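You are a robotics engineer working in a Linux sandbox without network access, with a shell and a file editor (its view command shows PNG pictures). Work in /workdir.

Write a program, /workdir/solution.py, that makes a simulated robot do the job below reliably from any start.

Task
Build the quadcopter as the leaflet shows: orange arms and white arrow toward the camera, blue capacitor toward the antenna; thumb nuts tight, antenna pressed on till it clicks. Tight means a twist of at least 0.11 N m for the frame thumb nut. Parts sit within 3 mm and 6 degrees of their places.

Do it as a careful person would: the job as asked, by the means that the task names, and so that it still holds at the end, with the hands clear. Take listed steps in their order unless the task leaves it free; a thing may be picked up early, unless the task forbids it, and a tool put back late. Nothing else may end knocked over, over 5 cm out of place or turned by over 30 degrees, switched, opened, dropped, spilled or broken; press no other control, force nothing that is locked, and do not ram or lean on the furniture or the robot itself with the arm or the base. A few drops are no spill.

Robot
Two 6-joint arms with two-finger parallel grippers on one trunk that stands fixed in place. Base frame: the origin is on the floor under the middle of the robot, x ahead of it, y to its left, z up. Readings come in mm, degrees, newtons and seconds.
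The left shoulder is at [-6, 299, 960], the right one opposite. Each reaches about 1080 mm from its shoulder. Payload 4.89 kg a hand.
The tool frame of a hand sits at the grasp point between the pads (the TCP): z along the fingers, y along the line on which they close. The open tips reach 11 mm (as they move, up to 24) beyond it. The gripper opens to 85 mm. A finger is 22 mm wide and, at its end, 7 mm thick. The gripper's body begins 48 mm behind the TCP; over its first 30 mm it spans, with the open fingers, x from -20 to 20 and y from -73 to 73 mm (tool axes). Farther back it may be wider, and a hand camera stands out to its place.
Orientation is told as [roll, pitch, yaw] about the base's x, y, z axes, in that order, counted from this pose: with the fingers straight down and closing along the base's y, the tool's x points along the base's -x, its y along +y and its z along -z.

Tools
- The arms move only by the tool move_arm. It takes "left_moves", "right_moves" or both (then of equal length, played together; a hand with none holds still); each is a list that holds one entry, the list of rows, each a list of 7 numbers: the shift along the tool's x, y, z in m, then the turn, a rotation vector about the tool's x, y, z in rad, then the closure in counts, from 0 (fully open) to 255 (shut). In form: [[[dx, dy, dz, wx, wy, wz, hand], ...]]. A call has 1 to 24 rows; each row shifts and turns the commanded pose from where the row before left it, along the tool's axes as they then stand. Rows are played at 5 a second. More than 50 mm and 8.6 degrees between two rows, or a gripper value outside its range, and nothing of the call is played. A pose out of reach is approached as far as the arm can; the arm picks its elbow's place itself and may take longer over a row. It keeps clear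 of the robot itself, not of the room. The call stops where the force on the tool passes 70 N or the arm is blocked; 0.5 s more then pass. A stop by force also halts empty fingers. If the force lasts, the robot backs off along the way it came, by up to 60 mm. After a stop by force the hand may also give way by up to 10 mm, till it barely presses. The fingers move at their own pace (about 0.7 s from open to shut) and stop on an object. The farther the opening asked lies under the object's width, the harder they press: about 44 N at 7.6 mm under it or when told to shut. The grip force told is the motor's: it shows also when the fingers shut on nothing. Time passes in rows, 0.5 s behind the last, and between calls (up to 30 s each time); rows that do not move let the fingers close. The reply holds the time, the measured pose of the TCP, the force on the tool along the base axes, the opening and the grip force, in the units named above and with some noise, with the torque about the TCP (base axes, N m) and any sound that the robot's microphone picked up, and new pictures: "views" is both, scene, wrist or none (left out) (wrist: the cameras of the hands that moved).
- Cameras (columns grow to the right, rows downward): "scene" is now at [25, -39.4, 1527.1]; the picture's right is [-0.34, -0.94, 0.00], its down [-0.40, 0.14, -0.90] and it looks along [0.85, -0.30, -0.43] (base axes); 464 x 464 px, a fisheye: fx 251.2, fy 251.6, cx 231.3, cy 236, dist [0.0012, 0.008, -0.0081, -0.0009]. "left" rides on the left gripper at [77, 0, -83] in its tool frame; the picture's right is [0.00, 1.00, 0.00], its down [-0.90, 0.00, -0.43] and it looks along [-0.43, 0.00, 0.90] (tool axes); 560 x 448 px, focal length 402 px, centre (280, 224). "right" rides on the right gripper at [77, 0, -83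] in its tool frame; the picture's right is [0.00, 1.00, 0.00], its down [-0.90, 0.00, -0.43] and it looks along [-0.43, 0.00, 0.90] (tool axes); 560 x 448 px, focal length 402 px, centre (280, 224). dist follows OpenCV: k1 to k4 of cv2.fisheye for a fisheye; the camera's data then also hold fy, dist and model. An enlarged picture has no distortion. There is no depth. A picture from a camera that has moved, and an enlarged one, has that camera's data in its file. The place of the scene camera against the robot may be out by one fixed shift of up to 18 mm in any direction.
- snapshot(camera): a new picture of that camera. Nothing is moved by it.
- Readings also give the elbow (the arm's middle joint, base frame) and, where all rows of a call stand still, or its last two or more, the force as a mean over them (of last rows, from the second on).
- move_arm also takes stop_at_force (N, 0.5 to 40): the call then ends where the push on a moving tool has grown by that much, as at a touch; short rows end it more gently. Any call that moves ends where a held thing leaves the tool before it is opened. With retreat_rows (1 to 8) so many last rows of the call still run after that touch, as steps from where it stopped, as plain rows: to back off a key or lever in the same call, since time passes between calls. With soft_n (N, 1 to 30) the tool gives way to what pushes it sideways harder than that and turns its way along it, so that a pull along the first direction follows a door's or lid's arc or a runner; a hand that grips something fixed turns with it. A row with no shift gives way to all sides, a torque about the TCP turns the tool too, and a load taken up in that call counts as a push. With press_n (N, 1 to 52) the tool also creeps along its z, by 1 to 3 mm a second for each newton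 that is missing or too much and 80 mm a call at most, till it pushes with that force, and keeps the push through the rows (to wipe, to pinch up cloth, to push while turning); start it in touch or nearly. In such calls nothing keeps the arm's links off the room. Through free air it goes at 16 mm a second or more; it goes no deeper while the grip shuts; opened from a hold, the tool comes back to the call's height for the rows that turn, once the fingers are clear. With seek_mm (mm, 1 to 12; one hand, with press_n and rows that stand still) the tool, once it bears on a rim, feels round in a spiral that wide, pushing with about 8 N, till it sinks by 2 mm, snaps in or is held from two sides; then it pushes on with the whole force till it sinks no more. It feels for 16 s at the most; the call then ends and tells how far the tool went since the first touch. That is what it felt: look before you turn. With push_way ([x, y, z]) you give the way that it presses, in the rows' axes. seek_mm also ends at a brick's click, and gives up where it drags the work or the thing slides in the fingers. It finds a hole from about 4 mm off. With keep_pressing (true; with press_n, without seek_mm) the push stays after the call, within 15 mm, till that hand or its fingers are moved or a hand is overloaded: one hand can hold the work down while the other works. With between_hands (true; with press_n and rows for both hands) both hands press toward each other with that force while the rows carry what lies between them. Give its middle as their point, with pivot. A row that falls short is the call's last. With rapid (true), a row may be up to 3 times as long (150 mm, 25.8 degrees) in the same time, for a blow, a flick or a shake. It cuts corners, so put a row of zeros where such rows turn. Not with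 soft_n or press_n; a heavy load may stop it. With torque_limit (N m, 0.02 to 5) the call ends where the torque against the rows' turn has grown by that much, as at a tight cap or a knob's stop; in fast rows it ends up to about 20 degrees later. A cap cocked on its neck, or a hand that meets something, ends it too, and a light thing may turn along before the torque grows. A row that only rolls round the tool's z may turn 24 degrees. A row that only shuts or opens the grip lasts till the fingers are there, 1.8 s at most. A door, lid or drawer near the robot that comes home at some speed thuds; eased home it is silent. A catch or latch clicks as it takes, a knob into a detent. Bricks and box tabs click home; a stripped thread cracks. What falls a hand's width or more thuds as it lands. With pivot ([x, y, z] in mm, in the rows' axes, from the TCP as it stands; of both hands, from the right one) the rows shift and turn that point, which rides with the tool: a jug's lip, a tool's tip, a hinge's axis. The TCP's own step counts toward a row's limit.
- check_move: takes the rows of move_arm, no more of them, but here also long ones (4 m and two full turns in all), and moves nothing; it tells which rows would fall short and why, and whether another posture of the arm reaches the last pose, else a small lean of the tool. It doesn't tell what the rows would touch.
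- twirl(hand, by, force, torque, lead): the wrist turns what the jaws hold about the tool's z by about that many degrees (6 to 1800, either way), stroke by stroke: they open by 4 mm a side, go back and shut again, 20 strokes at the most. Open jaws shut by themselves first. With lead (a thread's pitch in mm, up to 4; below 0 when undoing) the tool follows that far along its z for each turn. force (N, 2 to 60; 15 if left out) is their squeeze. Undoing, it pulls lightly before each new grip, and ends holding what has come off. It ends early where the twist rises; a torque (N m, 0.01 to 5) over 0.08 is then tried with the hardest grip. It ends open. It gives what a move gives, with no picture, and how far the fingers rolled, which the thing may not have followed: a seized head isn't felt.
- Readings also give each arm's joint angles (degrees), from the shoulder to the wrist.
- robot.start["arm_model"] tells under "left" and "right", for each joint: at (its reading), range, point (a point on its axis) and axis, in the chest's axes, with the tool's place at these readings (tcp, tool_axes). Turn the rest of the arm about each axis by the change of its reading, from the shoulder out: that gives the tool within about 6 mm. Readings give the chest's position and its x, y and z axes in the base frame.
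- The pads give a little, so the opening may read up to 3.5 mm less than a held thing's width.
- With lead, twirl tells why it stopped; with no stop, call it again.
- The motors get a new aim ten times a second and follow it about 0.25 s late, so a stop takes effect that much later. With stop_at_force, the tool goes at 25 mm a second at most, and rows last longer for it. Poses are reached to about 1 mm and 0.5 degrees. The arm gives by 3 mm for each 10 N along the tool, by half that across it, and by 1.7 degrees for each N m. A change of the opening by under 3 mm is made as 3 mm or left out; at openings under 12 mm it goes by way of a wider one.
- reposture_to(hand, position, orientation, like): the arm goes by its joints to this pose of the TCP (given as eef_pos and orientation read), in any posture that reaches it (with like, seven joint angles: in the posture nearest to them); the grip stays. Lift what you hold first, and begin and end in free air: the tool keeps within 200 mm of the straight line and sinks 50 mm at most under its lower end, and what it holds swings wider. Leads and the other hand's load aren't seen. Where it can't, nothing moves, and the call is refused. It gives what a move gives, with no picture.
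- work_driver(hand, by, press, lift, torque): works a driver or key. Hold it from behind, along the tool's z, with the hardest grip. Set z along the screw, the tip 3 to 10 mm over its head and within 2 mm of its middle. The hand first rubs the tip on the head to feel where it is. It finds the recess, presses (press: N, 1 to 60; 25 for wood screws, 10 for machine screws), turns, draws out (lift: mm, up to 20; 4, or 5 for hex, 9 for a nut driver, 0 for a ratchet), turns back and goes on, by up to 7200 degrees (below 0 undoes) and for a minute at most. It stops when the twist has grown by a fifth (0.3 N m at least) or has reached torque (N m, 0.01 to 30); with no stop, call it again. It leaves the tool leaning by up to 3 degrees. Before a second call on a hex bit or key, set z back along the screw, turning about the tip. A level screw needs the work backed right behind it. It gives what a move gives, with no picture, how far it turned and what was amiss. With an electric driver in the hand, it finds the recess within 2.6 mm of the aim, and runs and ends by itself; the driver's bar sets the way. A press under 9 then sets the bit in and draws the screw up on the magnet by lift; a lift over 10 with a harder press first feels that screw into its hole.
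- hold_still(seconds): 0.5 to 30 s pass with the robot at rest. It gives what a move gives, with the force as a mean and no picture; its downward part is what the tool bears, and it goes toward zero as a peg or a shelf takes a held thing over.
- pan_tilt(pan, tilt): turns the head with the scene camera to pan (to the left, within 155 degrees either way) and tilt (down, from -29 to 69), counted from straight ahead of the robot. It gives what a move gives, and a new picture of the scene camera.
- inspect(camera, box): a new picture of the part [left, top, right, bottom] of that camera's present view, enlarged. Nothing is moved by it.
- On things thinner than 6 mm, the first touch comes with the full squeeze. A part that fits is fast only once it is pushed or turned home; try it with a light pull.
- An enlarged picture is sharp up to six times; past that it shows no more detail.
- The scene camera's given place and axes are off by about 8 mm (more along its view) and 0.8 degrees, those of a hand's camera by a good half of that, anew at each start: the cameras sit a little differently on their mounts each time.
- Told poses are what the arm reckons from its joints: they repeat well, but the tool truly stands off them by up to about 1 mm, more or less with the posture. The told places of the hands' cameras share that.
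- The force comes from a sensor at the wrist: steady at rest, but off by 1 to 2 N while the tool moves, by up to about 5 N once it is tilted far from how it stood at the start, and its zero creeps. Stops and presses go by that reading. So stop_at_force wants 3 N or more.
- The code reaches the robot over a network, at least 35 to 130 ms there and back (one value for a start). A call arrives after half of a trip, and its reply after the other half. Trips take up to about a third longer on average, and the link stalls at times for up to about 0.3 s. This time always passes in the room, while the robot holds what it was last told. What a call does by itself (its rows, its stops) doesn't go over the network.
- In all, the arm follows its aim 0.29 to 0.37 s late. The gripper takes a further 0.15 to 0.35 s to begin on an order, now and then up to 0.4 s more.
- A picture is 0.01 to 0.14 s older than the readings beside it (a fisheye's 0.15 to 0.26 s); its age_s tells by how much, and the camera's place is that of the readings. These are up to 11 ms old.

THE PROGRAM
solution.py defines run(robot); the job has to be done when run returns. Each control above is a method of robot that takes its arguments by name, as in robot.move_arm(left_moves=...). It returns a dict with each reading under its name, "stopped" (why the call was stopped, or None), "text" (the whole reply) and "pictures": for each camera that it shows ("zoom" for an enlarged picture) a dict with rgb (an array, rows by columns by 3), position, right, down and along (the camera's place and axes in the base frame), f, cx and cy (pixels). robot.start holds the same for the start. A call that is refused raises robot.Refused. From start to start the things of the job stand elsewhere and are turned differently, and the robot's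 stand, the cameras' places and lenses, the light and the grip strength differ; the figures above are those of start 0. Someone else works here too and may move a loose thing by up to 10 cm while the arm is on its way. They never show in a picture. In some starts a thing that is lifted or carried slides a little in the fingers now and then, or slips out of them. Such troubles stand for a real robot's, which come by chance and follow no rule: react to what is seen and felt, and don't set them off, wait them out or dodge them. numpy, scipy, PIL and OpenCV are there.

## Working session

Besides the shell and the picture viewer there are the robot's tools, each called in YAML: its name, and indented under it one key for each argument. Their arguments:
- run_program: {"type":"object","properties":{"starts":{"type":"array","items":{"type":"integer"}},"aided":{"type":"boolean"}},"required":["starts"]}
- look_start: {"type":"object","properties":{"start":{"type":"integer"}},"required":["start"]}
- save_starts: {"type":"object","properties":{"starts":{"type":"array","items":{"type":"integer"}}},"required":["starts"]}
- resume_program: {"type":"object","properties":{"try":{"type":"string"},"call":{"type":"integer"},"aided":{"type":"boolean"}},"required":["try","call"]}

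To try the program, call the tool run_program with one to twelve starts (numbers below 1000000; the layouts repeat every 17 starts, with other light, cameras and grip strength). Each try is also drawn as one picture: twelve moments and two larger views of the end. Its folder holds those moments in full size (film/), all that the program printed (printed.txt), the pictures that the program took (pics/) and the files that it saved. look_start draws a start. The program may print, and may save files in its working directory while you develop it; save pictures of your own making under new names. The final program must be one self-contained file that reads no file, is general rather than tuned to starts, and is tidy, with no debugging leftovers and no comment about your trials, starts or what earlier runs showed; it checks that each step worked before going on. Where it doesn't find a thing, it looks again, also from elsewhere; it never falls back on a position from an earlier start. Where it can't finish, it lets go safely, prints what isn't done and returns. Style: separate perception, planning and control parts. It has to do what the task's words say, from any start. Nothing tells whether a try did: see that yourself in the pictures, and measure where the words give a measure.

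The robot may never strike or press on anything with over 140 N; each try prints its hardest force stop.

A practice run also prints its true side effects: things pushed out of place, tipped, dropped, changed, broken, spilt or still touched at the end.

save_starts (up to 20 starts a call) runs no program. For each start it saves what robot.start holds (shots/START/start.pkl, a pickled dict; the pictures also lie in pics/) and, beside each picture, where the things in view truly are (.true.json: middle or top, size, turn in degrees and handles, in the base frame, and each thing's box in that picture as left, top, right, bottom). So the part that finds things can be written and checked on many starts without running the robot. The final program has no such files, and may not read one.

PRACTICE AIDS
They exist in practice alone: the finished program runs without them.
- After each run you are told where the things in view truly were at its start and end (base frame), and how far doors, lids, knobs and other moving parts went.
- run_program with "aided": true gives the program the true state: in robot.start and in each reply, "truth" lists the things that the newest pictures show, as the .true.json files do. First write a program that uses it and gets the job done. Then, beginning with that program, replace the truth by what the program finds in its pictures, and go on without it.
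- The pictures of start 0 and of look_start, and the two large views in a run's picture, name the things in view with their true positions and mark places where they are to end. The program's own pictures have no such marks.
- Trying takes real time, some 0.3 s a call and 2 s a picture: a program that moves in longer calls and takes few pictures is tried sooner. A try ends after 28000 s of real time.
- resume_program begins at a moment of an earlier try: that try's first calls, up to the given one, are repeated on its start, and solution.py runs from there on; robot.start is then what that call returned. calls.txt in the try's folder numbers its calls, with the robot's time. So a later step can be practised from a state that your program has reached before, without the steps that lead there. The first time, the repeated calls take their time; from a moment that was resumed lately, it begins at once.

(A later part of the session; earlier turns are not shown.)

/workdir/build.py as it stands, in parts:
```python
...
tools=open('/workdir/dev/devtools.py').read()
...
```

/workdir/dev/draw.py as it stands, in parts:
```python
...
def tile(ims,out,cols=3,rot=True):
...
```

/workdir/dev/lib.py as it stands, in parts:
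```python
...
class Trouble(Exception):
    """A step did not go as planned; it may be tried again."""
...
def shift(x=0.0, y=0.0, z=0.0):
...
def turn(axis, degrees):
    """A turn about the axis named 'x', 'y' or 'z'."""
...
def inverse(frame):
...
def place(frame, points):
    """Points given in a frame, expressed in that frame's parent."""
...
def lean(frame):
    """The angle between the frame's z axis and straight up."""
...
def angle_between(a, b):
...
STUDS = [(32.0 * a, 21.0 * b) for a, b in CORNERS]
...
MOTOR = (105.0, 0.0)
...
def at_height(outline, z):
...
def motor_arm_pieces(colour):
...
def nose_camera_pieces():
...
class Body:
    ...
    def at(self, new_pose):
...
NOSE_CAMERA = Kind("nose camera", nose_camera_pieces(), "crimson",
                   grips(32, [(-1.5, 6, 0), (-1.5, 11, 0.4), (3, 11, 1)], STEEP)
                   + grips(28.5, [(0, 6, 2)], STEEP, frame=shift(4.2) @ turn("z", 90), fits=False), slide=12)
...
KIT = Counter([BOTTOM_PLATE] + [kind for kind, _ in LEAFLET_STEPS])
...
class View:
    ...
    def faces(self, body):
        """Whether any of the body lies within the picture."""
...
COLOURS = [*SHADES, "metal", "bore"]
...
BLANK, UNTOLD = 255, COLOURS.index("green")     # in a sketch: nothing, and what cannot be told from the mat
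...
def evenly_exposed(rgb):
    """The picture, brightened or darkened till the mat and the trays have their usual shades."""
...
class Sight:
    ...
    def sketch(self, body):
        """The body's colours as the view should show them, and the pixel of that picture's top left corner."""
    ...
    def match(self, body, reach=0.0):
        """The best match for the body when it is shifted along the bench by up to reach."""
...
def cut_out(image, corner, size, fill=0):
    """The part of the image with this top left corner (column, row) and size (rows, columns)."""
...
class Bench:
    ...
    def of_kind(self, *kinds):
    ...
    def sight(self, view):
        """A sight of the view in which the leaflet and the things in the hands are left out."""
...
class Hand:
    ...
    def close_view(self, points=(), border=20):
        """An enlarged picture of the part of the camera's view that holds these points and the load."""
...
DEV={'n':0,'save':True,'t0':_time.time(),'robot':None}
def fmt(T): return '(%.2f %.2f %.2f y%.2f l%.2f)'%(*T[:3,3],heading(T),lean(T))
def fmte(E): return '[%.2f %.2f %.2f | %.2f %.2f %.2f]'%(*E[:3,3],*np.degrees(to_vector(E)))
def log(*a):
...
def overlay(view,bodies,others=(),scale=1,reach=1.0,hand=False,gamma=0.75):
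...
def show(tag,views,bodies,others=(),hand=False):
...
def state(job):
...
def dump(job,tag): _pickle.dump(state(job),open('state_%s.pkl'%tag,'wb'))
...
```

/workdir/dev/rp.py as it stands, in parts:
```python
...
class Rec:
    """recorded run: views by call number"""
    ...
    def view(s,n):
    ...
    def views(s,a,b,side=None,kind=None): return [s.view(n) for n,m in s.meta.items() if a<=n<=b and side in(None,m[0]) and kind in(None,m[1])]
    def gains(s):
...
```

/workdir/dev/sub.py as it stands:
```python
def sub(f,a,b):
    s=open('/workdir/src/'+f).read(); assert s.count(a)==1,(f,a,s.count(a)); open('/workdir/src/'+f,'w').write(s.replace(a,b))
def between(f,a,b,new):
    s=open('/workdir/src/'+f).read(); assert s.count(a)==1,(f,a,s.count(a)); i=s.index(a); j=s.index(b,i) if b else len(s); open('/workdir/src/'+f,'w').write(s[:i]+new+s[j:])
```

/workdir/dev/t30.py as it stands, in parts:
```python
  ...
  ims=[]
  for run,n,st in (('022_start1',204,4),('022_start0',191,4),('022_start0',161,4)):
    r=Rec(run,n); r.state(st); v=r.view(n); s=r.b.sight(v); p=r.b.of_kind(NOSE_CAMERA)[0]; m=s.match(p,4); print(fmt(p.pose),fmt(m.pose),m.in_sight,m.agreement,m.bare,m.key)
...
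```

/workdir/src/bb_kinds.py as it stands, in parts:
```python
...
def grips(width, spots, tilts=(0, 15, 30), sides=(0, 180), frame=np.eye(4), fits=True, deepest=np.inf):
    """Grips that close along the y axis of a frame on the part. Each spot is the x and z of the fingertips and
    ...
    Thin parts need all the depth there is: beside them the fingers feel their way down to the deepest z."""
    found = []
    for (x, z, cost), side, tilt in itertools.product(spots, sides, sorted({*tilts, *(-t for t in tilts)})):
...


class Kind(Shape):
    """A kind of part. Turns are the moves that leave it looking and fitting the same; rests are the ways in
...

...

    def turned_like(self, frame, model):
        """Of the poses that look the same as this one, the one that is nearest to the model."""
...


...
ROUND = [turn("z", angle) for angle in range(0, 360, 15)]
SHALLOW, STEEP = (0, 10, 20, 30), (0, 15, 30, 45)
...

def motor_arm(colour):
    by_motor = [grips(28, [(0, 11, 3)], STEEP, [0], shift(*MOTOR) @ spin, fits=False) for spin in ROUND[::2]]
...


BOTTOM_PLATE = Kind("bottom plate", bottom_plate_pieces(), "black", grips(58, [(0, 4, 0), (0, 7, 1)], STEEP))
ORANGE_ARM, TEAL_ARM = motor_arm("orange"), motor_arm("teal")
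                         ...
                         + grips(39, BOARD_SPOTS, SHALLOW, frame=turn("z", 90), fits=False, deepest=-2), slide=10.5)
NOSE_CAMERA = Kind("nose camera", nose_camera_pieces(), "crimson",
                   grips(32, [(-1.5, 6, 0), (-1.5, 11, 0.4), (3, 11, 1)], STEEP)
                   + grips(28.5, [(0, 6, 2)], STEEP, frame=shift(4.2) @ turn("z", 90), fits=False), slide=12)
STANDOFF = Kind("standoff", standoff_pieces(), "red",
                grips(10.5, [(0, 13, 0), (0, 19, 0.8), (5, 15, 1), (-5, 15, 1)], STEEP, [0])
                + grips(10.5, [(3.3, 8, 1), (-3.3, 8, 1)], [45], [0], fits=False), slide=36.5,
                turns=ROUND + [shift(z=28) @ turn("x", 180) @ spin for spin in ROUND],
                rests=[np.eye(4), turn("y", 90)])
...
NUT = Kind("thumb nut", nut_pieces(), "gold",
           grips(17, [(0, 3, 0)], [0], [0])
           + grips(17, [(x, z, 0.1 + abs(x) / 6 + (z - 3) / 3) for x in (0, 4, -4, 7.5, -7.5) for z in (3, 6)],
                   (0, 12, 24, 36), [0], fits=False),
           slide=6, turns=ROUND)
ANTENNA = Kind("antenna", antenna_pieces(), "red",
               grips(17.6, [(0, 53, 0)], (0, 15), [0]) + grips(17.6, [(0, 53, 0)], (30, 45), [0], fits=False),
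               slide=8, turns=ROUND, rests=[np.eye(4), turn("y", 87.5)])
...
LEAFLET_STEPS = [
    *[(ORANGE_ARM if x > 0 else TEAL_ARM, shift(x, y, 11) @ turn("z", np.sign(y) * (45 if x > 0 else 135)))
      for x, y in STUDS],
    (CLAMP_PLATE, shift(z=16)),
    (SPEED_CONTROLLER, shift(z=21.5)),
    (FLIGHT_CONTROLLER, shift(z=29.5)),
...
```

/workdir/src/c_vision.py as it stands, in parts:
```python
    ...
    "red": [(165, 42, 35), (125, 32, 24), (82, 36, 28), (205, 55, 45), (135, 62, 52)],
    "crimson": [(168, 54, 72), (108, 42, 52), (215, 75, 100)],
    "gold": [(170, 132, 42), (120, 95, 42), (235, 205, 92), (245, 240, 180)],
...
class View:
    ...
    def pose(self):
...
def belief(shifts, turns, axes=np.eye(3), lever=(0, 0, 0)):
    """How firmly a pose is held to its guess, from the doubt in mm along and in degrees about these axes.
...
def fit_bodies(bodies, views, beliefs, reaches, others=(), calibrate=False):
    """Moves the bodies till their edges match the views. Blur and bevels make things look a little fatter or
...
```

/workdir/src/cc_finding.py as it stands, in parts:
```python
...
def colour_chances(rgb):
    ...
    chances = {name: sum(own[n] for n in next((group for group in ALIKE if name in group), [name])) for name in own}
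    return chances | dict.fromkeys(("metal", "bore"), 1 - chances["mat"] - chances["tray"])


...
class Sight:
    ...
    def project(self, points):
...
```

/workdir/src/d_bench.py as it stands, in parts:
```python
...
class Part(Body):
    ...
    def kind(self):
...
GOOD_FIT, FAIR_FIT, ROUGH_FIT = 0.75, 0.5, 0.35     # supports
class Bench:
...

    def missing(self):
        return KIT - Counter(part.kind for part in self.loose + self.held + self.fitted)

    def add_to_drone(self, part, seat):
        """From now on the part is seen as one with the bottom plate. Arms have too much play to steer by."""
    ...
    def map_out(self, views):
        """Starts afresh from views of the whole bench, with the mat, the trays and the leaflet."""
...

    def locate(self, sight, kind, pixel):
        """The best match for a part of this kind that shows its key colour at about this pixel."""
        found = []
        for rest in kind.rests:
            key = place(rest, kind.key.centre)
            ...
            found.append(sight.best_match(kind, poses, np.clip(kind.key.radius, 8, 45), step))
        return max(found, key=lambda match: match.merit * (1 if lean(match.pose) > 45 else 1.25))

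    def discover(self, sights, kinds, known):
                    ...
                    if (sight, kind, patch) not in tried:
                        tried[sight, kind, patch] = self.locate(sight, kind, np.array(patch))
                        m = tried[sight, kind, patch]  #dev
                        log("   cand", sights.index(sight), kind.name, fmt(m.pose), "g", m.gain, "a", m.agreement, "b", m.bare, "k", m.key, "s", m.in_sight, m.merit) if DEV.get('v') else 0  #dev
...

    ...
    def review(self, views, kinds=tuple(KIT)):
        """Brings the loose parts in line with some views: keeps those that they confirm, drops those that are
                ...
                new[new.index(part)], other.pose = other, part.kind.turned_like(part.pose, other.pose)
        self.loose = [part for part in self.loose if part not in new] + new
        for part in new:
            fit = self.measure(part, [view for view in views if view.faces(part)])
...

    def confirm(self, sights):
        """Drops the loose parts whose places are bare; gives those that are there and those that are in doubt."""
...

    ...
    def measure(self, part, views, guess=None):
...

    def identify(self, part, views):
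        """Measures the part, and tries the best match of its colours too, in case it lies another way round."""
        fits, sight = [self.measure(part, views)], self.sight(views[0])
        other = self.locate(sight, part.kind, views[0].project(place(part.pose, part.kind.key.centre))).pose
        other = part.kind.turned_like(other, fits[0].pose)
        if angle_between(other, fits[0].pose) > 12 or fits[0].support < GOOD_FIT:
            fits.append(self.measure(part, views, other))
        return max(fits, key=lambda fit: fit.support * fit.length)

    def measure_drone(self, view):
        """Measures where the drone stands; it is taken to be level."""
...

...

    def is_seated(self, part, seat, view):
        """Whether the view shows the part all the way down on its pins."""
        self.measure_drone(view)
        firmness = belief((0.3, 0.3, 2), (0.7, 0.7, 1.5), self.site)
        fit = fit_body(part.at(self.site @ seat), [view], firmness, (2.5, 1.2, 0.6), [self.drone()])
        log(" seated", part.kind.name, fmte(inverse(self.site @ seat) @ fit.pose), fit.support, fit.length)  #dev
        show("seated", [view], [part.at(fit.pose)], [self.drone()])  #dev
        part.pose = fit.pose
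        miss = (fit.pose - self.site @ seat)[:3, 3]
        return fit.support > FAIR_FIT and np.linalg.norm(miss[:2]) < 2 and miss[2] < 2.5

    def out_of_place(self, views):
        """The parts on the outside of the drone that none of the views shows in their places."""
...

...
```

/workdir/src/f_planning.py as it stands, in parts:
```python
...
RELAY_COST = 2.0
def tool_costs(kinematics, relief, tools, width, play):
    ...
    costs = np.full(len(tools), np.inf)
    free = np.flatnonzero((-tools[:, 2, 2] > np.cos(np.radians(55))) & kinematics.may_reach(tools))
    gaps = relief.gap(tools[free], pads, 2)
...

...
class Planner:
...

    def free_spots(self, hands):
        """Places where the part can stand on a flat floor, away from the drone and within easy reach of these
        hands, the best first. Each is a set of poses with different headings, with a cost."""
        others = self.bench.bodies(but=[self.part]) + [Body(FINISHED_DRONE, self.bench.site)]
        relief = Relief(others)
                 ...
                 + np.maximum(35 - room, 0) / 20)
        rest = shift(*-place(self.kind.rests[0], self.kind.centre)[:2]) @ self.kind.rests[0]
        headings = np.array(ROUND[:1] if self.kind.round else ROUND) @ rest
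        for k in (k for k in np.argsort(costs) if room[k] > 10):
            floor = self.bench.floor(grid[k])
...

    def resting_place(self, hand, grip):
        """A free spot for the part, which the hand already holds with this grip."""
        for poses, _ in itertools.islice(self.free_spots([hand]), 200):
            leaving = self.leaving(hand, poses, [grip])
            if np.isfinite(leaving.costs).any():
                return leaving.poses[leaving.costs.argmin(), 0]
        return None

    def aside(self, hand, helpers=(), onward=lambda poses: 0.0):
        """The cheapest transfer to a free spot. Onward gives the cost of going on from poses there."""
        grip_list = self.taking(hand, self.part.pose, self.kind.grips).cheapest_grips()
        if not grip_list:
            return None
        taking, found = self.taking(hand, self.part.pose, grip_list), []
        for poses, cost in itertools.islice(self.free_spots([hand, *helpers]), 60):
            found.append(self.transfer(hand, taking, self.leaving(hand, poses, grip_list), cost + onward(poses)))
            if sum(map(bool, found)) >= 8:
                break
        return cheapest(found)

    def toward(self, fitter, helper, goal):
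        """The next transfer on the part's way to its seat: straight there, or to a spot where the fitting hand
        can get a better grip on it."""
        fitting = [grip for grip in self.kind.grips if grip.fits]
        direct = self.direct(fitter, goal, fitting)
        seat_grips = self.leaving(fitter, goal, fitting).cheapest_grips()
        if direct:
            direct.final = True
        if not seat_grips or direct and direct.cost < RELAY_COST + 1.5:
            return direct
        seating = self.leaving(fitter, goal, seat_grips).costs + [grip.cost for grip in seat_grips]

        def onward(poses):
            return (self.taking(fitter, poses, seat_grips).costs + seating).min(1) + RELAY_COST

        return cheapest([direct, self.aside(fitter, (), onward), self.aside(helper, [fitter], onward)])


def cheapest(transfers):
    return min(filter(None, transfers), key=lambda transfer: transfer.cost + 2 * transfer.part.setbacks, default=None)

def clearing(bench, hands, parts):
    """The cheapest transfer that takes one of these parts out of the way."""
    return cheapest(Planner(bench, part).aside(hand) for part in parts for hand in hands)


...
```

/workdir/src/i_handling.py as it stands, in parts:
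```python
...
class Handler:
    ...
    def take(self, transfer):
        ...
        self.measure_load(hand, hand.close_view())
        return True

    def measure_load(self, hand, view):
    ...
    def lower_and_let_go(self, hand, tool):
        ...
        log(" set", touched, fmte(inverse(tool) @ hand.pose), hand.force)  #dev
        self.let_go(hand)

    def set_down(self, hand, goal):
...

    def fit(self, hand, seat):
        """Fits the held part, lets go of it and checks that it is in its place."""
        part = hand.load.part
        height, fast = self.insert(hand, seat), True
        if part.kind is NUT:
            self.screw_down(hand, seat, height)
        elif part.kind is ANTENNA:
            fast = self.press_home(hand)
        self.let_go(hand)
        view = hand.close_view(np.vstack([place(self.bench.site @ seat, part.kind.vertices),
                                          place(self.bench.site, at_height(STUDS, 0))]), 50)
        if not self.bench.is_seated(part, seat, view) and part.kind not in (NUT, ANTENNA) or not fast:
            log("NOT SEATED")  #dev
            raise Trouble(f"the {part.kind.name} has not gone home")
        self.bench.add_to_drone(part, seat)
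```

View /workdir/pics/a.png

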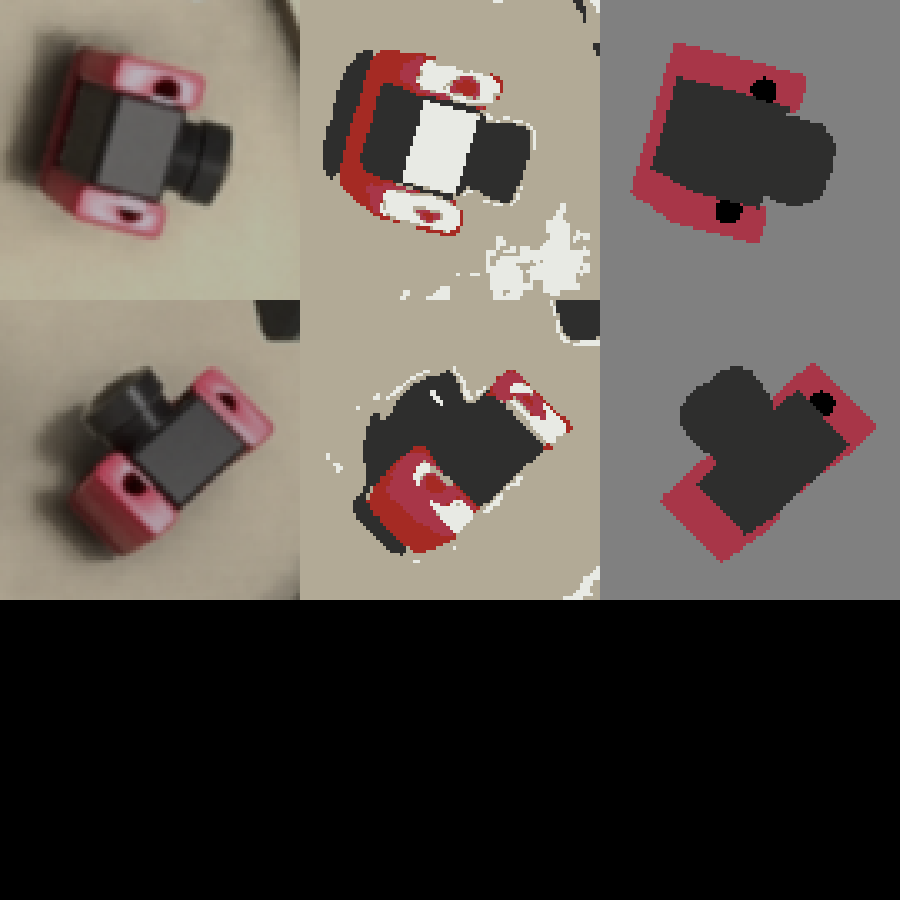

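```bash
cd /workdir; cat > dev/t31.py <<'E'
from t30 import *
for run,n,st in (('022_start1',204,4),('022_start0',191,4)):
    r=Rec(run,n); r.state(st); v=r.view(n); s=r.b.sight(v); p=r.b.of_kind(NOSE_CAMERA)[0]; m=s.match(p,4)
    ev=evenly_exposed(cv2.resize(s.view.rgb,s.clear.shape[::-1],interpolation=cv2.INTER_AREA))
    c,corner=s.sketch(p.at(m.pose)); c=cut_out(c,-corner,s.clear.shape,BLANK); px=ev[c==COLOURS.index('crimson')]
    _,lab,cen=cv2.kmeans(np.float32(px),6,None,(3,30,0.1),5,cv2.KMEANS_PP_CENTERS); print([(tuple(int(x) for x in k),int((lab==i).sum())) for i,k in enumerate(cen)])
E
python3 dev/t31.py
```

```text
[((176, 134, 138), 153), ((98, 46, 44), 192), ((183, 159, 167), 141), ((127, 81, 78), 54), ((57, 27, 25), 161), ((169, 109, 113), 183)]
[((62, 33, 29), 105), ((162, 103, 109), 117), ((99, 45, 45), 222), ((115, 81, 76), 33), ((169, 127, 132), 117), ((166, 73, 88), 47)]
```

```bash
cd /workdir; python3 - <<'E'
import sys; sys.path.insert(0,'dev')
from sub import *
sub('c_vision.py','"crimson": [(168, 54, 72), (108, 42, 52), (215, 75, 100)],','"crimson": [(168, 54, 72), (108, 42, 52), (215, 75, 100), (170, 116, 124)],')
sub('cc_finding.py','''    return chances | dict.fromkeys(''','''    chances["red"], chances["crimson"] = own["red"] + own["crimson"] / 2, own["crimson"] + own["red"] / 2
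    return chances | dict.fromkeys(''')
# kinds
sub('bb_kinds.py','''    def turned_like(self''','''    def grips_at(self, rest):
        """The grips that come from above when the part lies in this way."""
        return [grip for grip in self.grips if from_above(rest @ self.turns @ grip.tool).any()]

    def turned_like(self''')
sub('bb_kinds.py','''class Kind(Shape):''','''def from_above(tools):
    """Whether the hand stands steeply enough to keep off the bench."""
    return -tools[:, 2, 2] > np.cos(np.radians(57))


class Kind(Shape):''')
between('bb_kinds.py','def motor_arm(colour):','BOTTOM_PLATE = Kind','''SIDES = [turn("x", 90), turn("x", -90)]


def motor_arm(colour):
    held = grips(12.4, [(48, -3, 0), (48, 0.8, 0.8)]) + grips(12, [(72, -2, 2.5), (24, 0.8, 2.5)])
    for spin in ROUND[::2]:
        held += grips(28, [(0, 11, 3)], STEEP, [0], shift(*MOTOR) @ spin, fits=False)
    for side in SIDES:
        held += grips(7.4, [(48, -4, 0), (55, 0, 1)], STEEP, frame=shift(z=4) @ side, fits=False)
    return Kind(f"{colour} motor arm", motor_arm_pieces(colour), colour, held, slide=44, foot=(*MOTOR, -11),
                rests=[turn("y", -5.4), np.eye(4), *(turn("y", -3.7) @ side for side in SIDES)])


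''')
between('bb_kinds.py','NOSE_CAMERA = Kind','STANDOFF = Kind','''NOSE_CAMERA = Kind("nose camera", nose_camera_pieces(), "crimson",
                   grips(32, [(-1.5, 6, 0), (-1.5, 11, 0.4), (3, 11, 1)], STEEP)
                   + grips(28.5, [(0, 6, 2)], STEEP, frame=shift(4.2) @ turn("z", 90), fits=False)
                   + grips(32, [(-12, -5, 0)], frame=turn("y", 90), fits=False)
                   + [grip for side in SIDES for grip in grips(24.6, [(-2, -5, 0)], frame=shift(z=12.3) @ side, fits=False)],
                   slide=12, rests=[np.eye(4), turn("y", -90), *SIDES])
''')
sub('bb_kinds.py','''                + grips(10.5, [(3.3, 8, 1), (-3.3, 8, 1)], [45], [0], fits=False), slide=36.5,''','''                + grips(10.5, [(3.3, 8, 1), (-3.3, 8, 1)], [45], [0], fits=False)
                + grips(10.5, [(-14, -3.5, 0)], sides=[0], frame=turn("y", 90), fits=False), slide=36.5,''')
sub('bb_kinds.py','''grips(17.6, [(0, 53, 0)], (0, 15), [0]) + grips(17.6, [(0, 53, 0)], (30, 45), [0], fits=False),''','''grips(17.6, [(0, 53, 0)], (0, 15), [0]) + grips(17.6, [(0, 53, 0), (2, 54, 0.5), (-2, 54, 0.5)], (30, 45), [0], fits=False)
               + grips(17.6, [(-63, -5, 0)], frame=turn("y", 90), fits=False),''')
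# planning
sub('f_planning.py','''(-tools[:, 2, 2] > np.cos(np.radians(55))) & kinematics''','''from_above(tools) & kinematics''')
between('f_planning.py','    def free_spots(self','        others =','''    def free_spots(self, hands, rest):
        """Places where the part can rest in this way on a flat floor, away from the drone and within easy reach
        of these hands, the best first. Each is a set of poses with different headings, with a cost."""
''')
sub('f_planning.py','''        rest = shift(*-place(self.kind.rests[0], self.kind.centre)[:2]) @ self.kind.rests[0]
        headings = np.array(ROUND[:1] if self.kind.round else ROUND) @ rest
''','''        spins = ROUND if not self.kind.round else ROUND[::2] if lean(rest) > 45 else ROUND[:1]
        headings = np.array(spins) @ shift(*-place(rest, self.kind.centre)[:2]) @ rest
''')
between('f_planning.py','    def resting_place(self','def cheapest(transfers)','''    def resting_place(self, hand, grip):
        """A free spot for the part, which the hand already holds with this grip."""
        for rest in self.kind.rests:
            for poses, _ in itertools.islice(self.free_spots([hand], rest), 100):
                leaving = self.leaving(hand, poses, [grip])
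                if np.isfinite(leaving.costs).any():
                    return leaving.poses[leaving.costs.argmin(), 0]
        return None

    def aside(self, hand, rest, helpers=(), onward=lambda poses: 0.0):
        """The cheapest transfer to a free spot. Onward gives the cost of going on from poses there."""
        grip_list = self.taking(hand, self.part.pose, self.kind.grips_at(rest)).cheapest_grips()
        if not grip_list:
            return None
        taking, found = self.taking(hand, self.part.pose, grip_list), []
        for poses, cost in itertools.islice(self.free_spots([hand, *helpers], rest), 60):
            found.append(self.transfer(hand, taking, self.leaving(hand, poses, grip_list), cost + onward(poses)))
            if sum(map(bool, found)) >= 8:
                break
        return cheapest(found)

    def relay(self, fitter, helper, rest, grip_list, extra=0.0):
        """The cheapest transfer to a spot where the fitting hand can take the part with one of these grips."""
        def onward(poses):
            return (self.taking(fitter, poses, grip_list).costs + extra).min(1) + RELAY_COST

        return cheapest([self.aside(fitter, rest, (), onward), self.aside(helper, rest, [fitter], onward)])

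    def toward(self, fitter, helper, goal):
        """The next transfer on the part's way to its seat: straight there, to a spot where the fitting hand can
        get a better grip on it, or, if it has toppled, to a spot where it can be stood up."""
        upright, *toppled = self.kind.rests
        fitting = [grip for grip in self.kind.grips if grip.fits]
        direct = self.direct(fitter, goal, fitting)
        seat_grips = self.leaving(fitter, goal, fitting).cheapest_grips()
        if direct:
            direct.final = True
        if not seat_grips or direct and direct.cost < RELAY_COST + 1.5:
            return direct
        seating = self.leaving(fitter, goal, seat_grips).costs + [grip.cost for grip in seat_grips]
        transfer = cheapest([direct, self.relay(fitter, helper, upright, seat_grips, seating)])
        if transfer or lean(self.kind.turned_like(self.part.pose, upright)) < 45:
            return transfer
        righting = self.kind.grips_at(upright)
        return cheapest(self.relay(fitter, helper, rest, [grip for grip in self.kind.grips_at(rest) if grip in righting])
                        for rest in toppled if lean(rest) > 45)


''')
sub('f_planning.py','''    return cheapest(Planner(bench, part).aside(hand) for part in parts for hand in hands)
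''','''    planners = [Planner(bench, part) for part in parts]
    return (cheapest(planner.aside(hand, planner.kind.rests[0]) for planner in planners for hand in hands)
            or cheapest(planner.aside(hand, rest) for planner in planners for hand in hands for rest in planner.kind.rests[1:]))
''')
# perception
between('d_bench.py','    def locate(self','        found = []','''    def locate(self, sight, kind, pixel):
        """Matches for a part of this kind that shows its key colour at about this pixel: one for each way in which
        it may rest, the best first."""
''')
sub('d_bench.py','''        return max(found, key=lambda match: match.merit * (1 if lean(match.pose) > 45 else 1.25))''','''        return sorted(found, key=lambda match: -match.merit * (1 if lean(match.pose) > 45 else 1.25))''')
sub('d_bench.py','''self.locate(sight, kind, np.array(patch))
''','''self.locate(sight, kind, np.array(patch))[0]
''')
between('d_bench.py','    def identify(self','    def measure_drone','''    def identify(self, part, views):
        """Measures the part, and tries the best matches of its colours too, in case it lies another way round."""
        fits, pixel = [self.measure(part, views)], views[0].project(place(part.pose, part.kind.key.centre))
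        for rank, match in enumerate(self.locate(self.sight(views[0]), part.kind, pixel)):
            other = part.kind.turned_like(match.pose, fits[0].pose)
            if max(fit.support for fit in fits) < GOOD_FIT or rank == 0 and angle_between(other, fits[0].pose) > 12:
                fits.append(self.measure(part, views, other))
        return max(fits, key=lambda fit: fit.support * fit.length)

''')
between('d_bench.py','    def is_seated(self','    def out_of_place','''    def is_seated(self, part, seat, view):
        """Whether the view shows the part all the way down on its pins."""
        beliefs = [belief((1, 1, 0.15), (0.05, 0.05, 1)), belief((1, 1, 2), (0.7, 0.7, 1.5), self.site)]
        drone, fit = fit_bodies([self.drone(), part.at(self.site @ seat)], [view], beliefs, (2.5, 1.2, 0.6))
        log(" seated", part.kind.name, fmte(inverse(drone.pose @ seat) @ fit.pose), fit.support, fit.length, "drone", fmt(drone.pose), drone.support, drone.length)  #dev
        show("seated", [view], [part.at(fit.pose), self.drone().at(drone.pose)])  #dev
        self.site, part.pose = drone.pose if drone.support > FAIR_FIT else self.site, fit.pose
        miss = (fit.pose - self.site @ seat)[:3, 3]
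        return fit.support > FAIR_FIT and np.linalg.norm(miss[:2]) < 2 and miss[2] < 2.5

''')
sub('d_bench.py','''        self.loose = [part for part in self.loose if part not in new] + new
''','''        new = [part for part in new if part in doubtful or self.missing()[part.kind]
               or not any(np.linalg.norm(part.centre - other.centre) < other.kind.radius for other in doubtful)]
        self.loose = [part for part in self.loose if part not in new] + new
''')
between('i_handling.py','    def fit(self, hand, seat):',None,'''    def fit(self, hand, seat):
        """Fits the held part, lets go of it and checks that it is home."""
        part = hand.load.part
        height = self.insert(hand, seat)
        if part.kind is NUT:
            home = self.screw_down(hand, seat, height)
            self.let_go(hand)
        elif part.kind is ANTENNA:
            home = self.press_home(hand)
            self.let_go(hand)
        else:
            self.let_go(hand)
            points = [*place(self.bench.site @ seat, part.kind.vertices), *place(self.bench.site, at_height(STUDS, 0))]
            home = self.bench.is_seated(part, seat, hand.close_view(points, 50))
        if not home:
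            raise Trouble(f"the {part.kind.name} has not gone home")
        self.bench.add_to_drone(part, seat)
''')
sub('i_handling.py','''                return
        self.let_go(hand)''','''                return True
        self.let_go(hand)''')
E
python3 build.py dev; cat > dev/t32.py <<'E'
from rp import *
ims=[]
for run,n,st in (('022_start1',201,4),('022_start0',168,4)):
    r=Rec(run,n+30); r.state(st); b=r.b; t0=time.time(); b.review([r.view(n)]); print(time.time()-t0)
    p=b.of_kind(TEAL_ARM)[0]; zs=[k for k,m in r.meta.items() if k>n and m[1]=='inspect']; V=[r.view(k) for k in zs[:2]]
    f=b.identify(p,V); p.pose=f.pose; print(fmt(f.pose),f.support,f.length,p.centre,np.degrees(np.arcsin(p.pose[2,:3])))
    ims+=[overlay(v,[p]) for v in V]
    pickle.dump(p.pose,open('dev/lying_%s.pkl'%run[-1],'wb'))
    t0=time.time(); 
    for k in range(3):
        t=next_transfer(b,r.job.arms.right,r.job.arms.left,TEAL_ARM,LEAFLET_STEPS[3][1])
        if not t: print('none'); break
        print(t.hand.side,t.cost,t.final,fmt(t.start),fmt(t.goal),t.grip.width,180-lean(t.start@t.grip.tool),180-lean(t.goal@t.grip.tool),time.time()-t0); p.pose=t.goal
        if t.final: break
tile(ims,'pics/a.png',2)
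E
python3 dev/t32.py
```

```text
#0    doubtful teal motor arm (987.29 45.51 755.83 y-86.82 l0.42) 1.00 0.09 0.56
#0      measure teal motor arm free (960.83 45.68 751.56 y-113.76 l95.15) 0.96 rest (960.57 45.16 751.42 y-113.88 l90.02) 0.93 201.00
#0    new teal motor arm (959.97 44.74 751.54 y-112.50 l90.00) (960.57 45.16 751.42 y-113.88 l90.02) 0.93 201.00
#0      measure standoff free (833.25 79.44 744.00 y-0.00 l0.00) 0.00 rest (833.25 79.44 744.00 y-0.00 l0.00) 0.00 0.00
#0    new standoff (833.25 79.44 744.00 y0.00 l0.00) (833.25 79.44 744.00 y-0.00 l0.00) 0.00 0.00
2.4951765537261963
#0      measure teal motor arm free (960.52 45.40 752.77 y-113.88 l93.76) 0.87 rest (960.48 45.38 751.96 y-113.72 l90.09) 0.81 522.15
(960.48 45.38 751.96 y-113.72 l90.09) 0.812296500775754 522.1495237923873 [952.96783097  -5.28757603 754.88056278] [  3.4094909  -86.58939386  -0.08710952]
right 6.87252594378988 False (960.48 45.38 751.96 y-113.72 l90.09) (858.50 -624.40 751.54 y90.00 l90.00) 7.4 26.590637441302192 26.299999999999983 1.805095911026001
right 9.572067271763055 False (858.50 -624.40 751.54 y90.00 l90.00) (832.57 -528.63 745.92 y-75.00 l5.40) 28 45.119302155757 45.253719761045886 2.2890288829803467
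right 0.41217819704571945 True (832.57 -528.63 745.92 y-75.00 l5.40) (859.21 -332.46 751.02 y-135.51 l0.00) 12.4 5.400000000000006 0.00242869611352603 2.4281132221221924
#0    doubtful teal motor arm (935.08 47.57 754.47 y-91.18 l0.30) 1.00 0.12 0.52
#0      measure teal motor arm free (929.58 101.86 754.34 y-134.44 l99.11) 0.85 rest (929.09 100.28 757.15 y-134.52 l90.01) 0.69 183.00
#0    new teal motor arm (929.39 100.41 751.54 y-133.50 l90.00) (929.58 101.86 754.34 y-134.44 l99.11) 0.85 225.00
2.1731579303741455
#0      measure teal motor arm free (927.37 98.55 759.28 y-134.25 l106.87) 0.90 rest (927.14 96.71 748.91 y-134.63 l90.04) 0.45 287.00
#0      measure teal motor arm free (930.57 96.20 752.90 y-135.31 l12.02) 0.21 rest (933.70 94.66 742.66 y-136.10 l7.19) 0.35 260.37
(927.37 98.55 759.28 y-134.25 l106.87) 0.8983383051630447 551.7077981035932 [901.99114013  53.9923307  757.4613131 ] [  2.42839132 -72.94769297 -16.86797921]
right 6.499083799490909 False (927.37 98.55 759.28 y-134.25 l106.87) (864.53 -48.01 751.54 y150.00 l90.00) 7.4 31.88195436515045 26.299999999999983 1.0213513374328613
right 9.486029752438183 False (864.53 -48.01 751.54 y150.00 l90.00) (753.63 -152.43 741.92 y15.00 l5.40) 28 45.119302155757 45.253719761045886 2.011854648590088
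right 0.34522319128116447 True (753.63 -152.43 741.92 y15.00 l5.40) (819.91 -321.52 751.06 y-134.43 l0.02) 12.4 5.400000000000006 0.01584715615140908 2.175433397293091
```

View /workdir/pics/a.png

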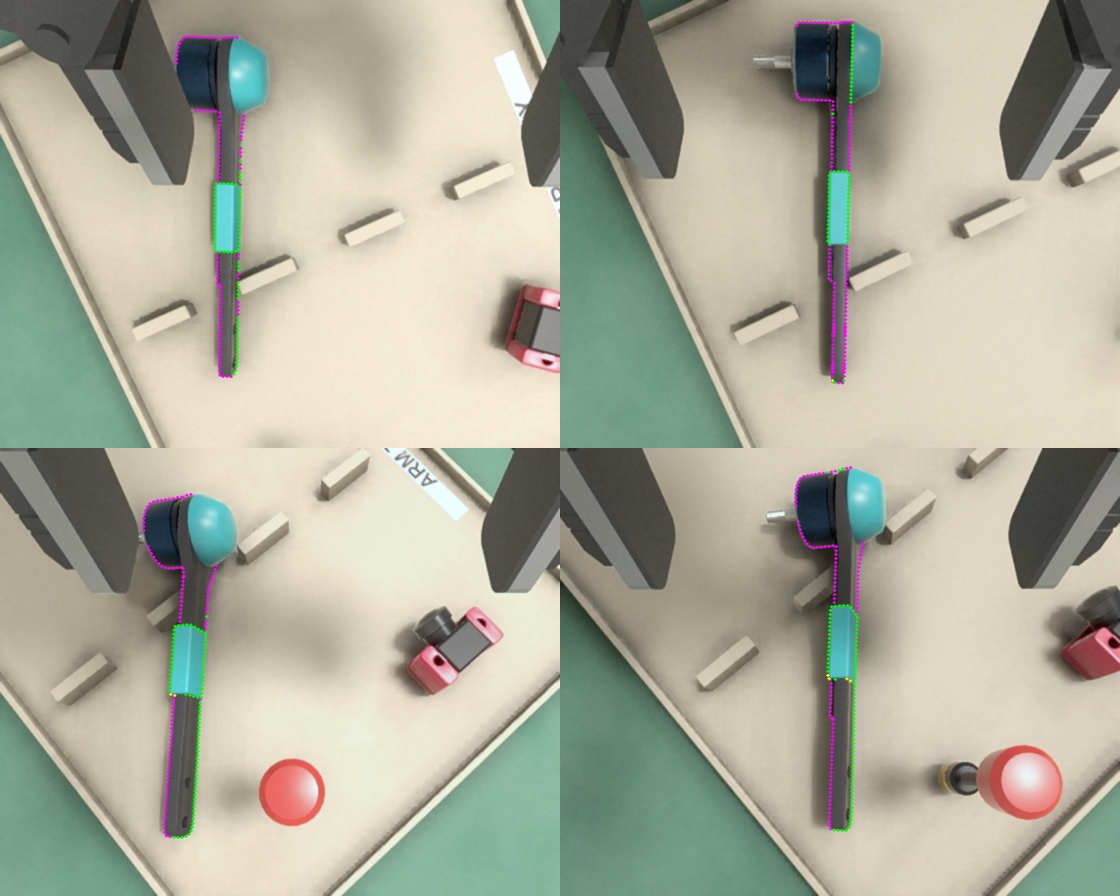

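```bash
cd /workdir; python3 - <<'E'
import sys; sys.path.insert(0,'dev')
from sub import *
between('d_bench.py','''        new = [part for part in new if part in doubtful or''','    def confirm','''        self.loose = [part for part in self.loose if part not in new] + new
        for part in reversed(new):
            fit = self.measure(part, [view for view in views if view.faces(part)])
            log("   new", part.kind.name, fmt(part.pose), fmt(fit.pose), fit.support, fit.length)  #dev
            part.pose = fit.pose if fit.support > ROUGH_FIT else part.pose
            overlaps = any(np.linalg.norm(part.centre - other.centre) < other.kind.radius for other in doubtful)
            if part not in doubtful and self.count()[part.kind] > KIT[part.kind] and (overlaps or fit.support < GOOD_FIT):
                log("   one too many")  #dev
                self.loose.remove(part)

''')
sub('d_bench.py','''    def missing(self):
        return KIT - Counter(part.kind for part in self.loose + self.held + self.fitted)
''','''    def count(self):
        return Counter(part.kind for part in self.loose + self.held + self.fitted)

    def missing(self):
        return KIT - self.count()
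''')
sub('d_bench.py','for part in reversed(new):','for part in new:')
E
python3 build.py dev; python3 dev/t32.py | cut -c1-150; cat > dev/t33.py <<'E'
# survey replay, compared with the recorded survey state
from rp import *
for run in sys.argv[1:]:
    r=Rec(run,70); old=pickle.load(open(r.dir+'/state_survey.pkl','rb')); vs=r.gains(); b=r.b; DEV['quiet']=True
    for h,(c,e,g) in zip(r.job.arms.hands,old['hands']): h.eye.error=e
    vs=[v for v in r.views(0,26,None,'snapshot')]; t0=time.time(); b.map_out(vs); b.review(vs)
    out=[]
    for p in b.loose:
        d=min([np.linalg.norm(place(T,p.kind.centre)-p.centre) for n,T in old['loose'] if n==p.kind.name],default=999)
        if d>1.5: out.append((p.kind.name,fmt(p.pose),round(d,1)))
    print(run,len(b.loose),len(old['loose']),{k.name:v for k,v in b.missing().items()},out,'%.0fs'%(time.time()-t0),flush=True)
E
(python3 dev/t33.py 019_start2 019_start3 019_start4 019_start5 & python3 dev/t33.py 022_start0 022_start1 022_start7 022_start4; wait)
```

```text
#0    doubtful teal motor arm (987.29 45.51 755.83 y-86.82 l0.42) 1.00 0.09 0.56
#0      measure teal motor arm free (960.83 45.68 751.56 y-113.76 l95.15) 0.96 rest (960.57 45.16 751.42 y-113.88 l90.02) 0.93 201.00
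#0    new teal motor arm (959.97 44.74 751.54 y-112.50 l90.00) (960.57 45.16 751.42 y-113.88 l90.02) 0.93 201.00
#0      measure standoff free (833.25 79.44 744.00 y-0.00 l0.00) 0.00 rest (833.25 79.44 744.00 y-0.00 l0.00) 0.00 0.00
#0    new standoff (833.25 79.44 744.00 y0.00 l0.00) (833.25 79.44 744.00 y-0.00 l0.00) 0.00 0.00
#0    one too many
2.411072254180908
#0      measure teal motor arm free (960.52 45.40 752.77 y-113.88 l93.76) 0.87 rest (960.48 45.38 751.96 y-113.72 l90.09) 0.81 522.15
(960.48 45.38 751.96 y-113.72 l90.09) 0.812296500775754 522.1495237923873 [952.96783097  -5.28757603 754.88056278] [  3.4094909  -86.58939386  -0.0871
right 6.87252594378988 False (960.48 45.38 751.96 y-113.72 l90.09) (858.50 -624.40 751.54 y90.00 l90.00) 7.4 26.590637441302192 26.299999999999983 1.8
right 9.572067271763055 False (858.50 -624.40 751.54 y90.00 l90.00) (832.57 -528.63 745.92 y-75.00 l5.40) 28 45.119302155757 45.253719761045886 2.2970
right 0.41217819704571945 True (832.57 -528.63 745.92 y-75.00 l5.40) (859.21 -332.46 751.02 y-135.51 l0.00) 12.4 5.400000000000006 0.00242869611352603
#0    doubtful teal motor arm (935.08 47.57 754.47 y-91.18 l0.30) 1.00 0.12 0.52
#0      measure teal motor arm free (929.58 101.86 754.34 y-134.44 l99.11) 0.85 rest (929.09 100.28 757.15 y-134.52 l90.01) 0.69 183.00
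#0    new teal motor arm (929.39 100.41 751.54 y-133.50 l90.00) (929.58 101.86 754.34 y-134.44 l99.11) 0.85 225.00
1.8213295936584473
#0      measure teal motor arm free (927.37 98.55 759.28 y-134.25 l106.87) 0.90 rest (927.14 96.71 748.91 y-134.63 l90.04) 0.45 287.00
#0      measure teal motor arm free (930.57 96.20 752.90 y-135.31 l12.02) 0.21 rest (933.70 94.66 742.66 y-136.10 l7.19) 0.35 260.37
(927.37 98.55 759.28 y-134.25 l106.87) 0.8983383051630447 551.7077981035932 [901.99114013  53.9923307  757.4613131 ] [  2.42839132 -72.94769297 -16.86
right 6.499083799490909 False (927.37 98.55 759.28 y-134.25 l106.87) (864.53 -48.01 751.54 y150.00 l90.00) 7.4 31.88195436515045 26.299999999999983 0.
right 9.486029752438183 False (864.53 -48.01 751.54 y150.00 l90.00) (753.63 -152.43 741.92 y15.00 l5.40) 28 45.119302155757 45.253719761045886 1.94234
right 0.34522319128116447 True (753.63 -152.43 741.92 y15.00 l5.40) (819.91 -321.52 751.06 y-134.43 l0.02) 12.4 5.400000000000006 0.01584715615140908 
022_start0 19 19 {} [] 37s
019_start2 19 19 {} [] 44s
022_start1 19 19 {} [('teal motor arm', '(888.44 40.68 755.17 y-87.16 l0.12)', np.float64(6.5))] 40s
019_start3 19 19 {} [('orange motor arm', '(710.49 124.55 751.23 y-70.28 l6.15)', np.float64(3.3))] 36s
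022_start7 19 19 {} [] 36s
019_start4 19 19 {} [] 37s
022_start4 19 19 {} [] 36s
019_start5 19 19 {} [] 37s
```

run_program:
  starts: [0,1,4,7]

```text
start 0: the program ran to its end; ended at 1495 s after 785 calls; force stops 0; side effects: none; picture: runs/023_start0/film.png
truly, at the start (base frame, mm): bottom plate middle [908.0, -248.0, 767.0], turned 100.0 degrees; orange motor arm middle [727.0, 145.0, 763.0], turned 55.0 degrees; standoff middle [761.0, -511.0, 758.0], turned 23.0 degrees; orange motor arm middle [883.0, -1.0, 769.0], turned -91.0 degrees; standoff middle [860.0, -616.0, 758.0], turned 143.0 degrees; teal motor arm middle [833.0, 0.0, 769.0], turned -91.0 degrees; standoff middle [736.0, -604.0, 754.0], turned 167.0 degrees; teal motor arm middle [933.0, -2.0, 769.0], turned -91.0 degrees; standoff middle [802.0, -575.0, 758.0], turned 1.0 degrees; clamp plate middle [781.0, -703.0, 770.0], turned -147.0 degrees; speed controller board middle [885.0, -487.0, 749.0], turned -90.0 degrees; nose camera middle [811.0, 126.0, 757.0], turned -91.0 degrees; top plate middle [866.0, -691.0, 755.0], turned -2.0 degrees; frame thumb nut middle [791.0, -475.0, 750.0], turned -90.0 degrees; frame thumb nut middle [897.0, -588.0, 750.0], turned 162.0 degrees; tail antenna middle [897.0, 129.0, 780.0], turned -91.0 degrees
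truly, at the end (base frame, mm): bottom plate middle [841.0, -297.0, 767.0], turned 87.0 degrees; orange motor arm middle [899.0, -224.0, 765.0], turned 44.0 degrees; orange motor arm middle [787.0, -221.0, 765.0], turned 134.0 degrees; standoff middle [819.0, -321.0, 772.0], turned -133.0 degrees; teal motor arm middle [895.0, -359.0, 765.0], turned -47.0 degrees; teal motor arm middle [784.0, -355.0, 765.0], turned -137.0 degrees; clamp plate middle [842.0, -289.0, 768.0], turned -92.0 degrees; top plate middle [841.0, -290.0, 788.0], turned 87.0 degrees; frame thumb nut middle [819.0, -321.0, 795.0], turned 25.0 degrees; frame thumb nut middle [861.0, -323.0, 795.0], turned -138.0 degrees; tail antenna middle [838.0, -372.0, 791.0], turned -114.0 degrees
The quadcopter is built.

start 1: the program ran to its end; ended at 1588 s after 844 calls; force stops 0; side effects: none; picture: runs/023_start1/film.png
truly, at the start (base frame, mm): bottom plate middle [928.0, -282.0, 767.0], turned 169.0 degrees; orange motor arm middle [841.0, -11.0, 769.0], turned -87.0 degrees; standoff middle [817.0, -439.0, 754.0], turned -145.0 degrees; orange motor arm middle [941.0, -6.0, 769.0], turned -87.0 degrees; standoff middle [784.0, -707.0, 754.0], turned -131.0 degrees; teal motor arm middle [891.0, -8.0, 769.0], turned -87.0 degrees; standoff middle [963.0, -585.0, 758.0], turned -26.0 degrees; teal motor arm middle [991.0, -3.0, 769.0], turned -87.0 degrees; standoff middle [826.0, -677.0, 758.0], turned -34.0 degrees; clamp plate middle [913.0, -709.0, 767.0], turned -141.0 degrees; speed controller board middle [935.0, -486.0, 749.0], turned -90.0 degrees; flight controller board middle [993.0, -493.0, 748.0], turned -90.0 degrees; nose camera middle [834.0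, 94.0, 757.0], turned 144.0 degrees; top plate middle [916.0, -688.0, 755.0], turned 0.0 degrees; frame thumb nut middle [841.0, -475.0, 750.0], turned -90.0 degrees; frame thumb nut middle [898.0, -559.0, 750.0], turned -61.0 degrees
truly, at the end (base frame, mm): bottom plate middle [880.0, -308.0, 767.0], turned 88.0 degrees; orange motor arm middle [827.0, -232.0, 765.0], turned 133.0 degrees; orange motor arm middle [938.0, -236.0, 765.0], turned 43.0 degrees; teal motor arm middle [934.0, -369.0, 765.0], turned -47.0 degrees; standoff middle [857.0, -332.0, 772.0], turned 49.0 degrees; teal motor arm middle [822.0, -366.0, 765.0], turned -137.0 degrees; clamp plate middle [880.0, -300.0, 768.0], turned -92.0 degrees; speed controller board middle [879.0, -309.0, 766.0], turned 88.0 degrees; top plate middle [880.0, -301.0, 788.0], turned -93.0 degrees; frame thumb nut middle [858.0, -332.0, 795.0], turned 92.0 degrees; frame thumb nut middle [900.0, -334.0, 795.0], turned -140.0 degrees; tail antenna middle [877.0, -383.0, 791.0], turned -107.0 degrees
Trying again: the right arm did not get there (stopped in row 4 (right hand): the held thing left the tool; the commanded pose is now the measured one).
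Trying again: the right arm did not get there (stopped in row 5 (right hand): the held thing left the tool; the commanded pose is now the measured one).
Trying again: there is no way to grip the thumb nut.
The quadcopter is built.

start 4: the program ran to its end; ended at 720 s after 401 calls; force stops 0; side effects: none; picture: runs/023_start4/film.png
truly, at the start (base frame, mm): bottom plate middle [853.0, -244.0, 767.0], turned 109.0 degrees; orange motor arm middle [743.0, -3.0, 769.0], turned -90.0 degrees; standoff middle [758.0, -485.0, 758.0], turned -61.0 degrees; orange motor arm middle [843.0, -3.0, 769.0], turned -90.0 degrees; standoff middle [996.0, -564.0, 754.0], turned -51.0 degrees; teal motor arm middle [793.0, -3.0, 769.0], turned -90.0 degrees; standoff middle [728.0, -655.0, 758.0], turned 111.0 degrees; teal motor arm middle [893.0, -3.0, 769.0], turned -90.0 degrees; standoff middle [692.0, -534.0, 754.0], turned -69.0 degrees; clamp plate middle [838.0, -718.0, 767.0], turned 43.0 degrees; speed controller board middle [838.0, -490.0, 749.0], turned -89.0 degrees; flight controller board middle [896.0, -495.0, 748.0], turned -89.0 degrees; nose camera middle [991.0, 106.0, 753.0], turned -109.0 degrees; top plate middle [822.0, -691.0, 755.0], turned 1.0 degrees; frame thumb nut middle [719.0, -474.0, 750.0], turned 112.0 degrees; frame thumb nut middle [745.0, -526.0, 750.0], turned -89.0 degrees
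truly, at the end (base frame, mm): bottom plate middle [789.0, -308.0, 767.0], turned 90.0 degrees; orange motor arm middle [733.0, -233.0, 765.0], turned 135.0 degrees; standoff middle [758.0, -485.0, 758.0], turned -61.0 degrees; orange motor arm middle [846.0, -233.0, 765.0], turned 45.0 degrees; teal motor arm middle [846.0, -368.0, 765.0], turned -45.0 degrees; standoff middle [728.0, -655.0, 758.0], turned 111.0 degrees; teal motor arm middle [734.0, -368.0, 765.0], turned -135.0 degrees; standoff middle [692.0, -534.0, 754.0], turned -69.0 degrees; clamp plate middle [789.0, -300.0, 768.0], turned -90.0 degrees; flight controller board middle [790.0, -300.0, 773.0], turned 90.0 degrees; nose camera middle [991.0, 106.0, 753.0], turned -109.0 degrees; top plate middle [822.0, -691.0, 755.0], turned 1.0 degrees; frame thumb nut middle [719.0, -474.0, 750.0], turned 112.0 degrees; frame thumb nut middle [745.0, -527.0, 750.0], turned -89.0 degrees; frame thumb nut middle [687.0, -676.0, 746.0], turned -26.0 degrees; frame thumb nut middle [742.0, -572.0, 750.0], turned -173.0 degrees
Trying again: there is no way to grip the nose camera.
Trying again: there is no way to grip the nose camera.
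Trying again: there is no way to grip the nose camera.
Trying again: there is no way to grip the nose camera.
Trying again: there is no way to grip the nose camera.
Trying again: there is no way to grip the nose camera.
Trying again: there is no way to grip the nose camera.
Trying again: there is no way to grip the nose camera.
Stopped: dev limit. Not fitted: nose camera, standoff, standoff, standoff, standoff, top plate, thumb nut, thumb nut, thumb nut, thumb nut, antenna

start 7: the program ran to its end; ended at 1492 s after 795 calls; force stops 0; side effects: none; picture: runs/023_start7/film.png
truly, at the start (base frame, mm): bottom plate middle [794.0, -189.0, 767.0], turned -152.0 degrees; orange motor arm middle [714.0, 91.0, 769.0], turned -87.0 degrees; standoff middle [736.0, -406.0, 758.0], turned -146.0 degrees; orange motor arm middle [814.0, 96.0, 769.0], turned -87.0 degrees; standoff middle [641.0, -597.0, 754.0], turned -178.0 degrees; teal motor arm middle [764.0, 94.0, 769.0], turned -87.0 degrees; standoff middle [804.0, -516.0, 758.0], turned 74.0 degrees; teal motor arm middle [864.0, 99.0, 769.0], turned -87.0 degrees; standoff middle [881.0, -566.0, 754.0], turned 178.0 degrees; clamp plate middle [641.0, -490.0, 760.0], turned -90.0 degrees; speed controller board middle [785.0, -386.0, 749.0], turned -90.0 degrees; flight controller board middle [843.0, -393.0, 748.0], turned -90.0 degrees; nose camera middle [726.0, 239.0, 757.0], turned -35.0 degrees; top plate middle [766.0, -588.0, 755.0], turned 0.0 degrees; frame thumb nut middle [715.0, -357.0, 750.0], turned -176.0 degrees; frame thumb nut middle [897.0, -425.0, 746.0], turned 57.0 degrees
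truly, at the end (base frame, mm): bottom plate middle [740.0, -181.0, 767.0], turned -90.0 degrees; orange motor arm middle [795.0, -256.0, 765.0], turned -45.0 degrees; orange motor arm middle [684.0, -255.0, 765.0], turned -135.0 degrees; standoff middle [761.0, -220.0, 772.0], turned 152.0 degrees; teal motor arm middle [684.0, -121.0, 765.0], turned 135.0 degrees; standoff middle [718.0, -220.0, 772.0], turned 151.0 degrees; teal motor arm middle [796.0, -122.0, 765.0], turned 45.0 degrees; standoff middle [719.0, -156.0, 772.0], turned 93.0 degrees; clamp plate middle [740.0, -188.0, 768.0], turned 89.0 degrees; nose camera middle [739.0, -254.0, 764.0], turned -91.0 degrees; top plate middle [740.0, -188.0, 788.0], turned 89.0 degrees; frame thumb nut middle [761.0, -157.0, 795.0], turned -118.0 degrees; frame thumb nut middle [760.0, -221.0, 795.0], turned 160.0 degrees; frame thumb nut middle [719.0, -156.0, 795.0], turned -128.0 degrees; tail antenna middle [740.0, -106.0, 791.0], turned -114.0 degrees; plate tray middle [761.0, -485.0, 748.0], turned -90.0 degrees
Trying again: the fingers did not close on the thumb nut.
The quadcopter is built.
```

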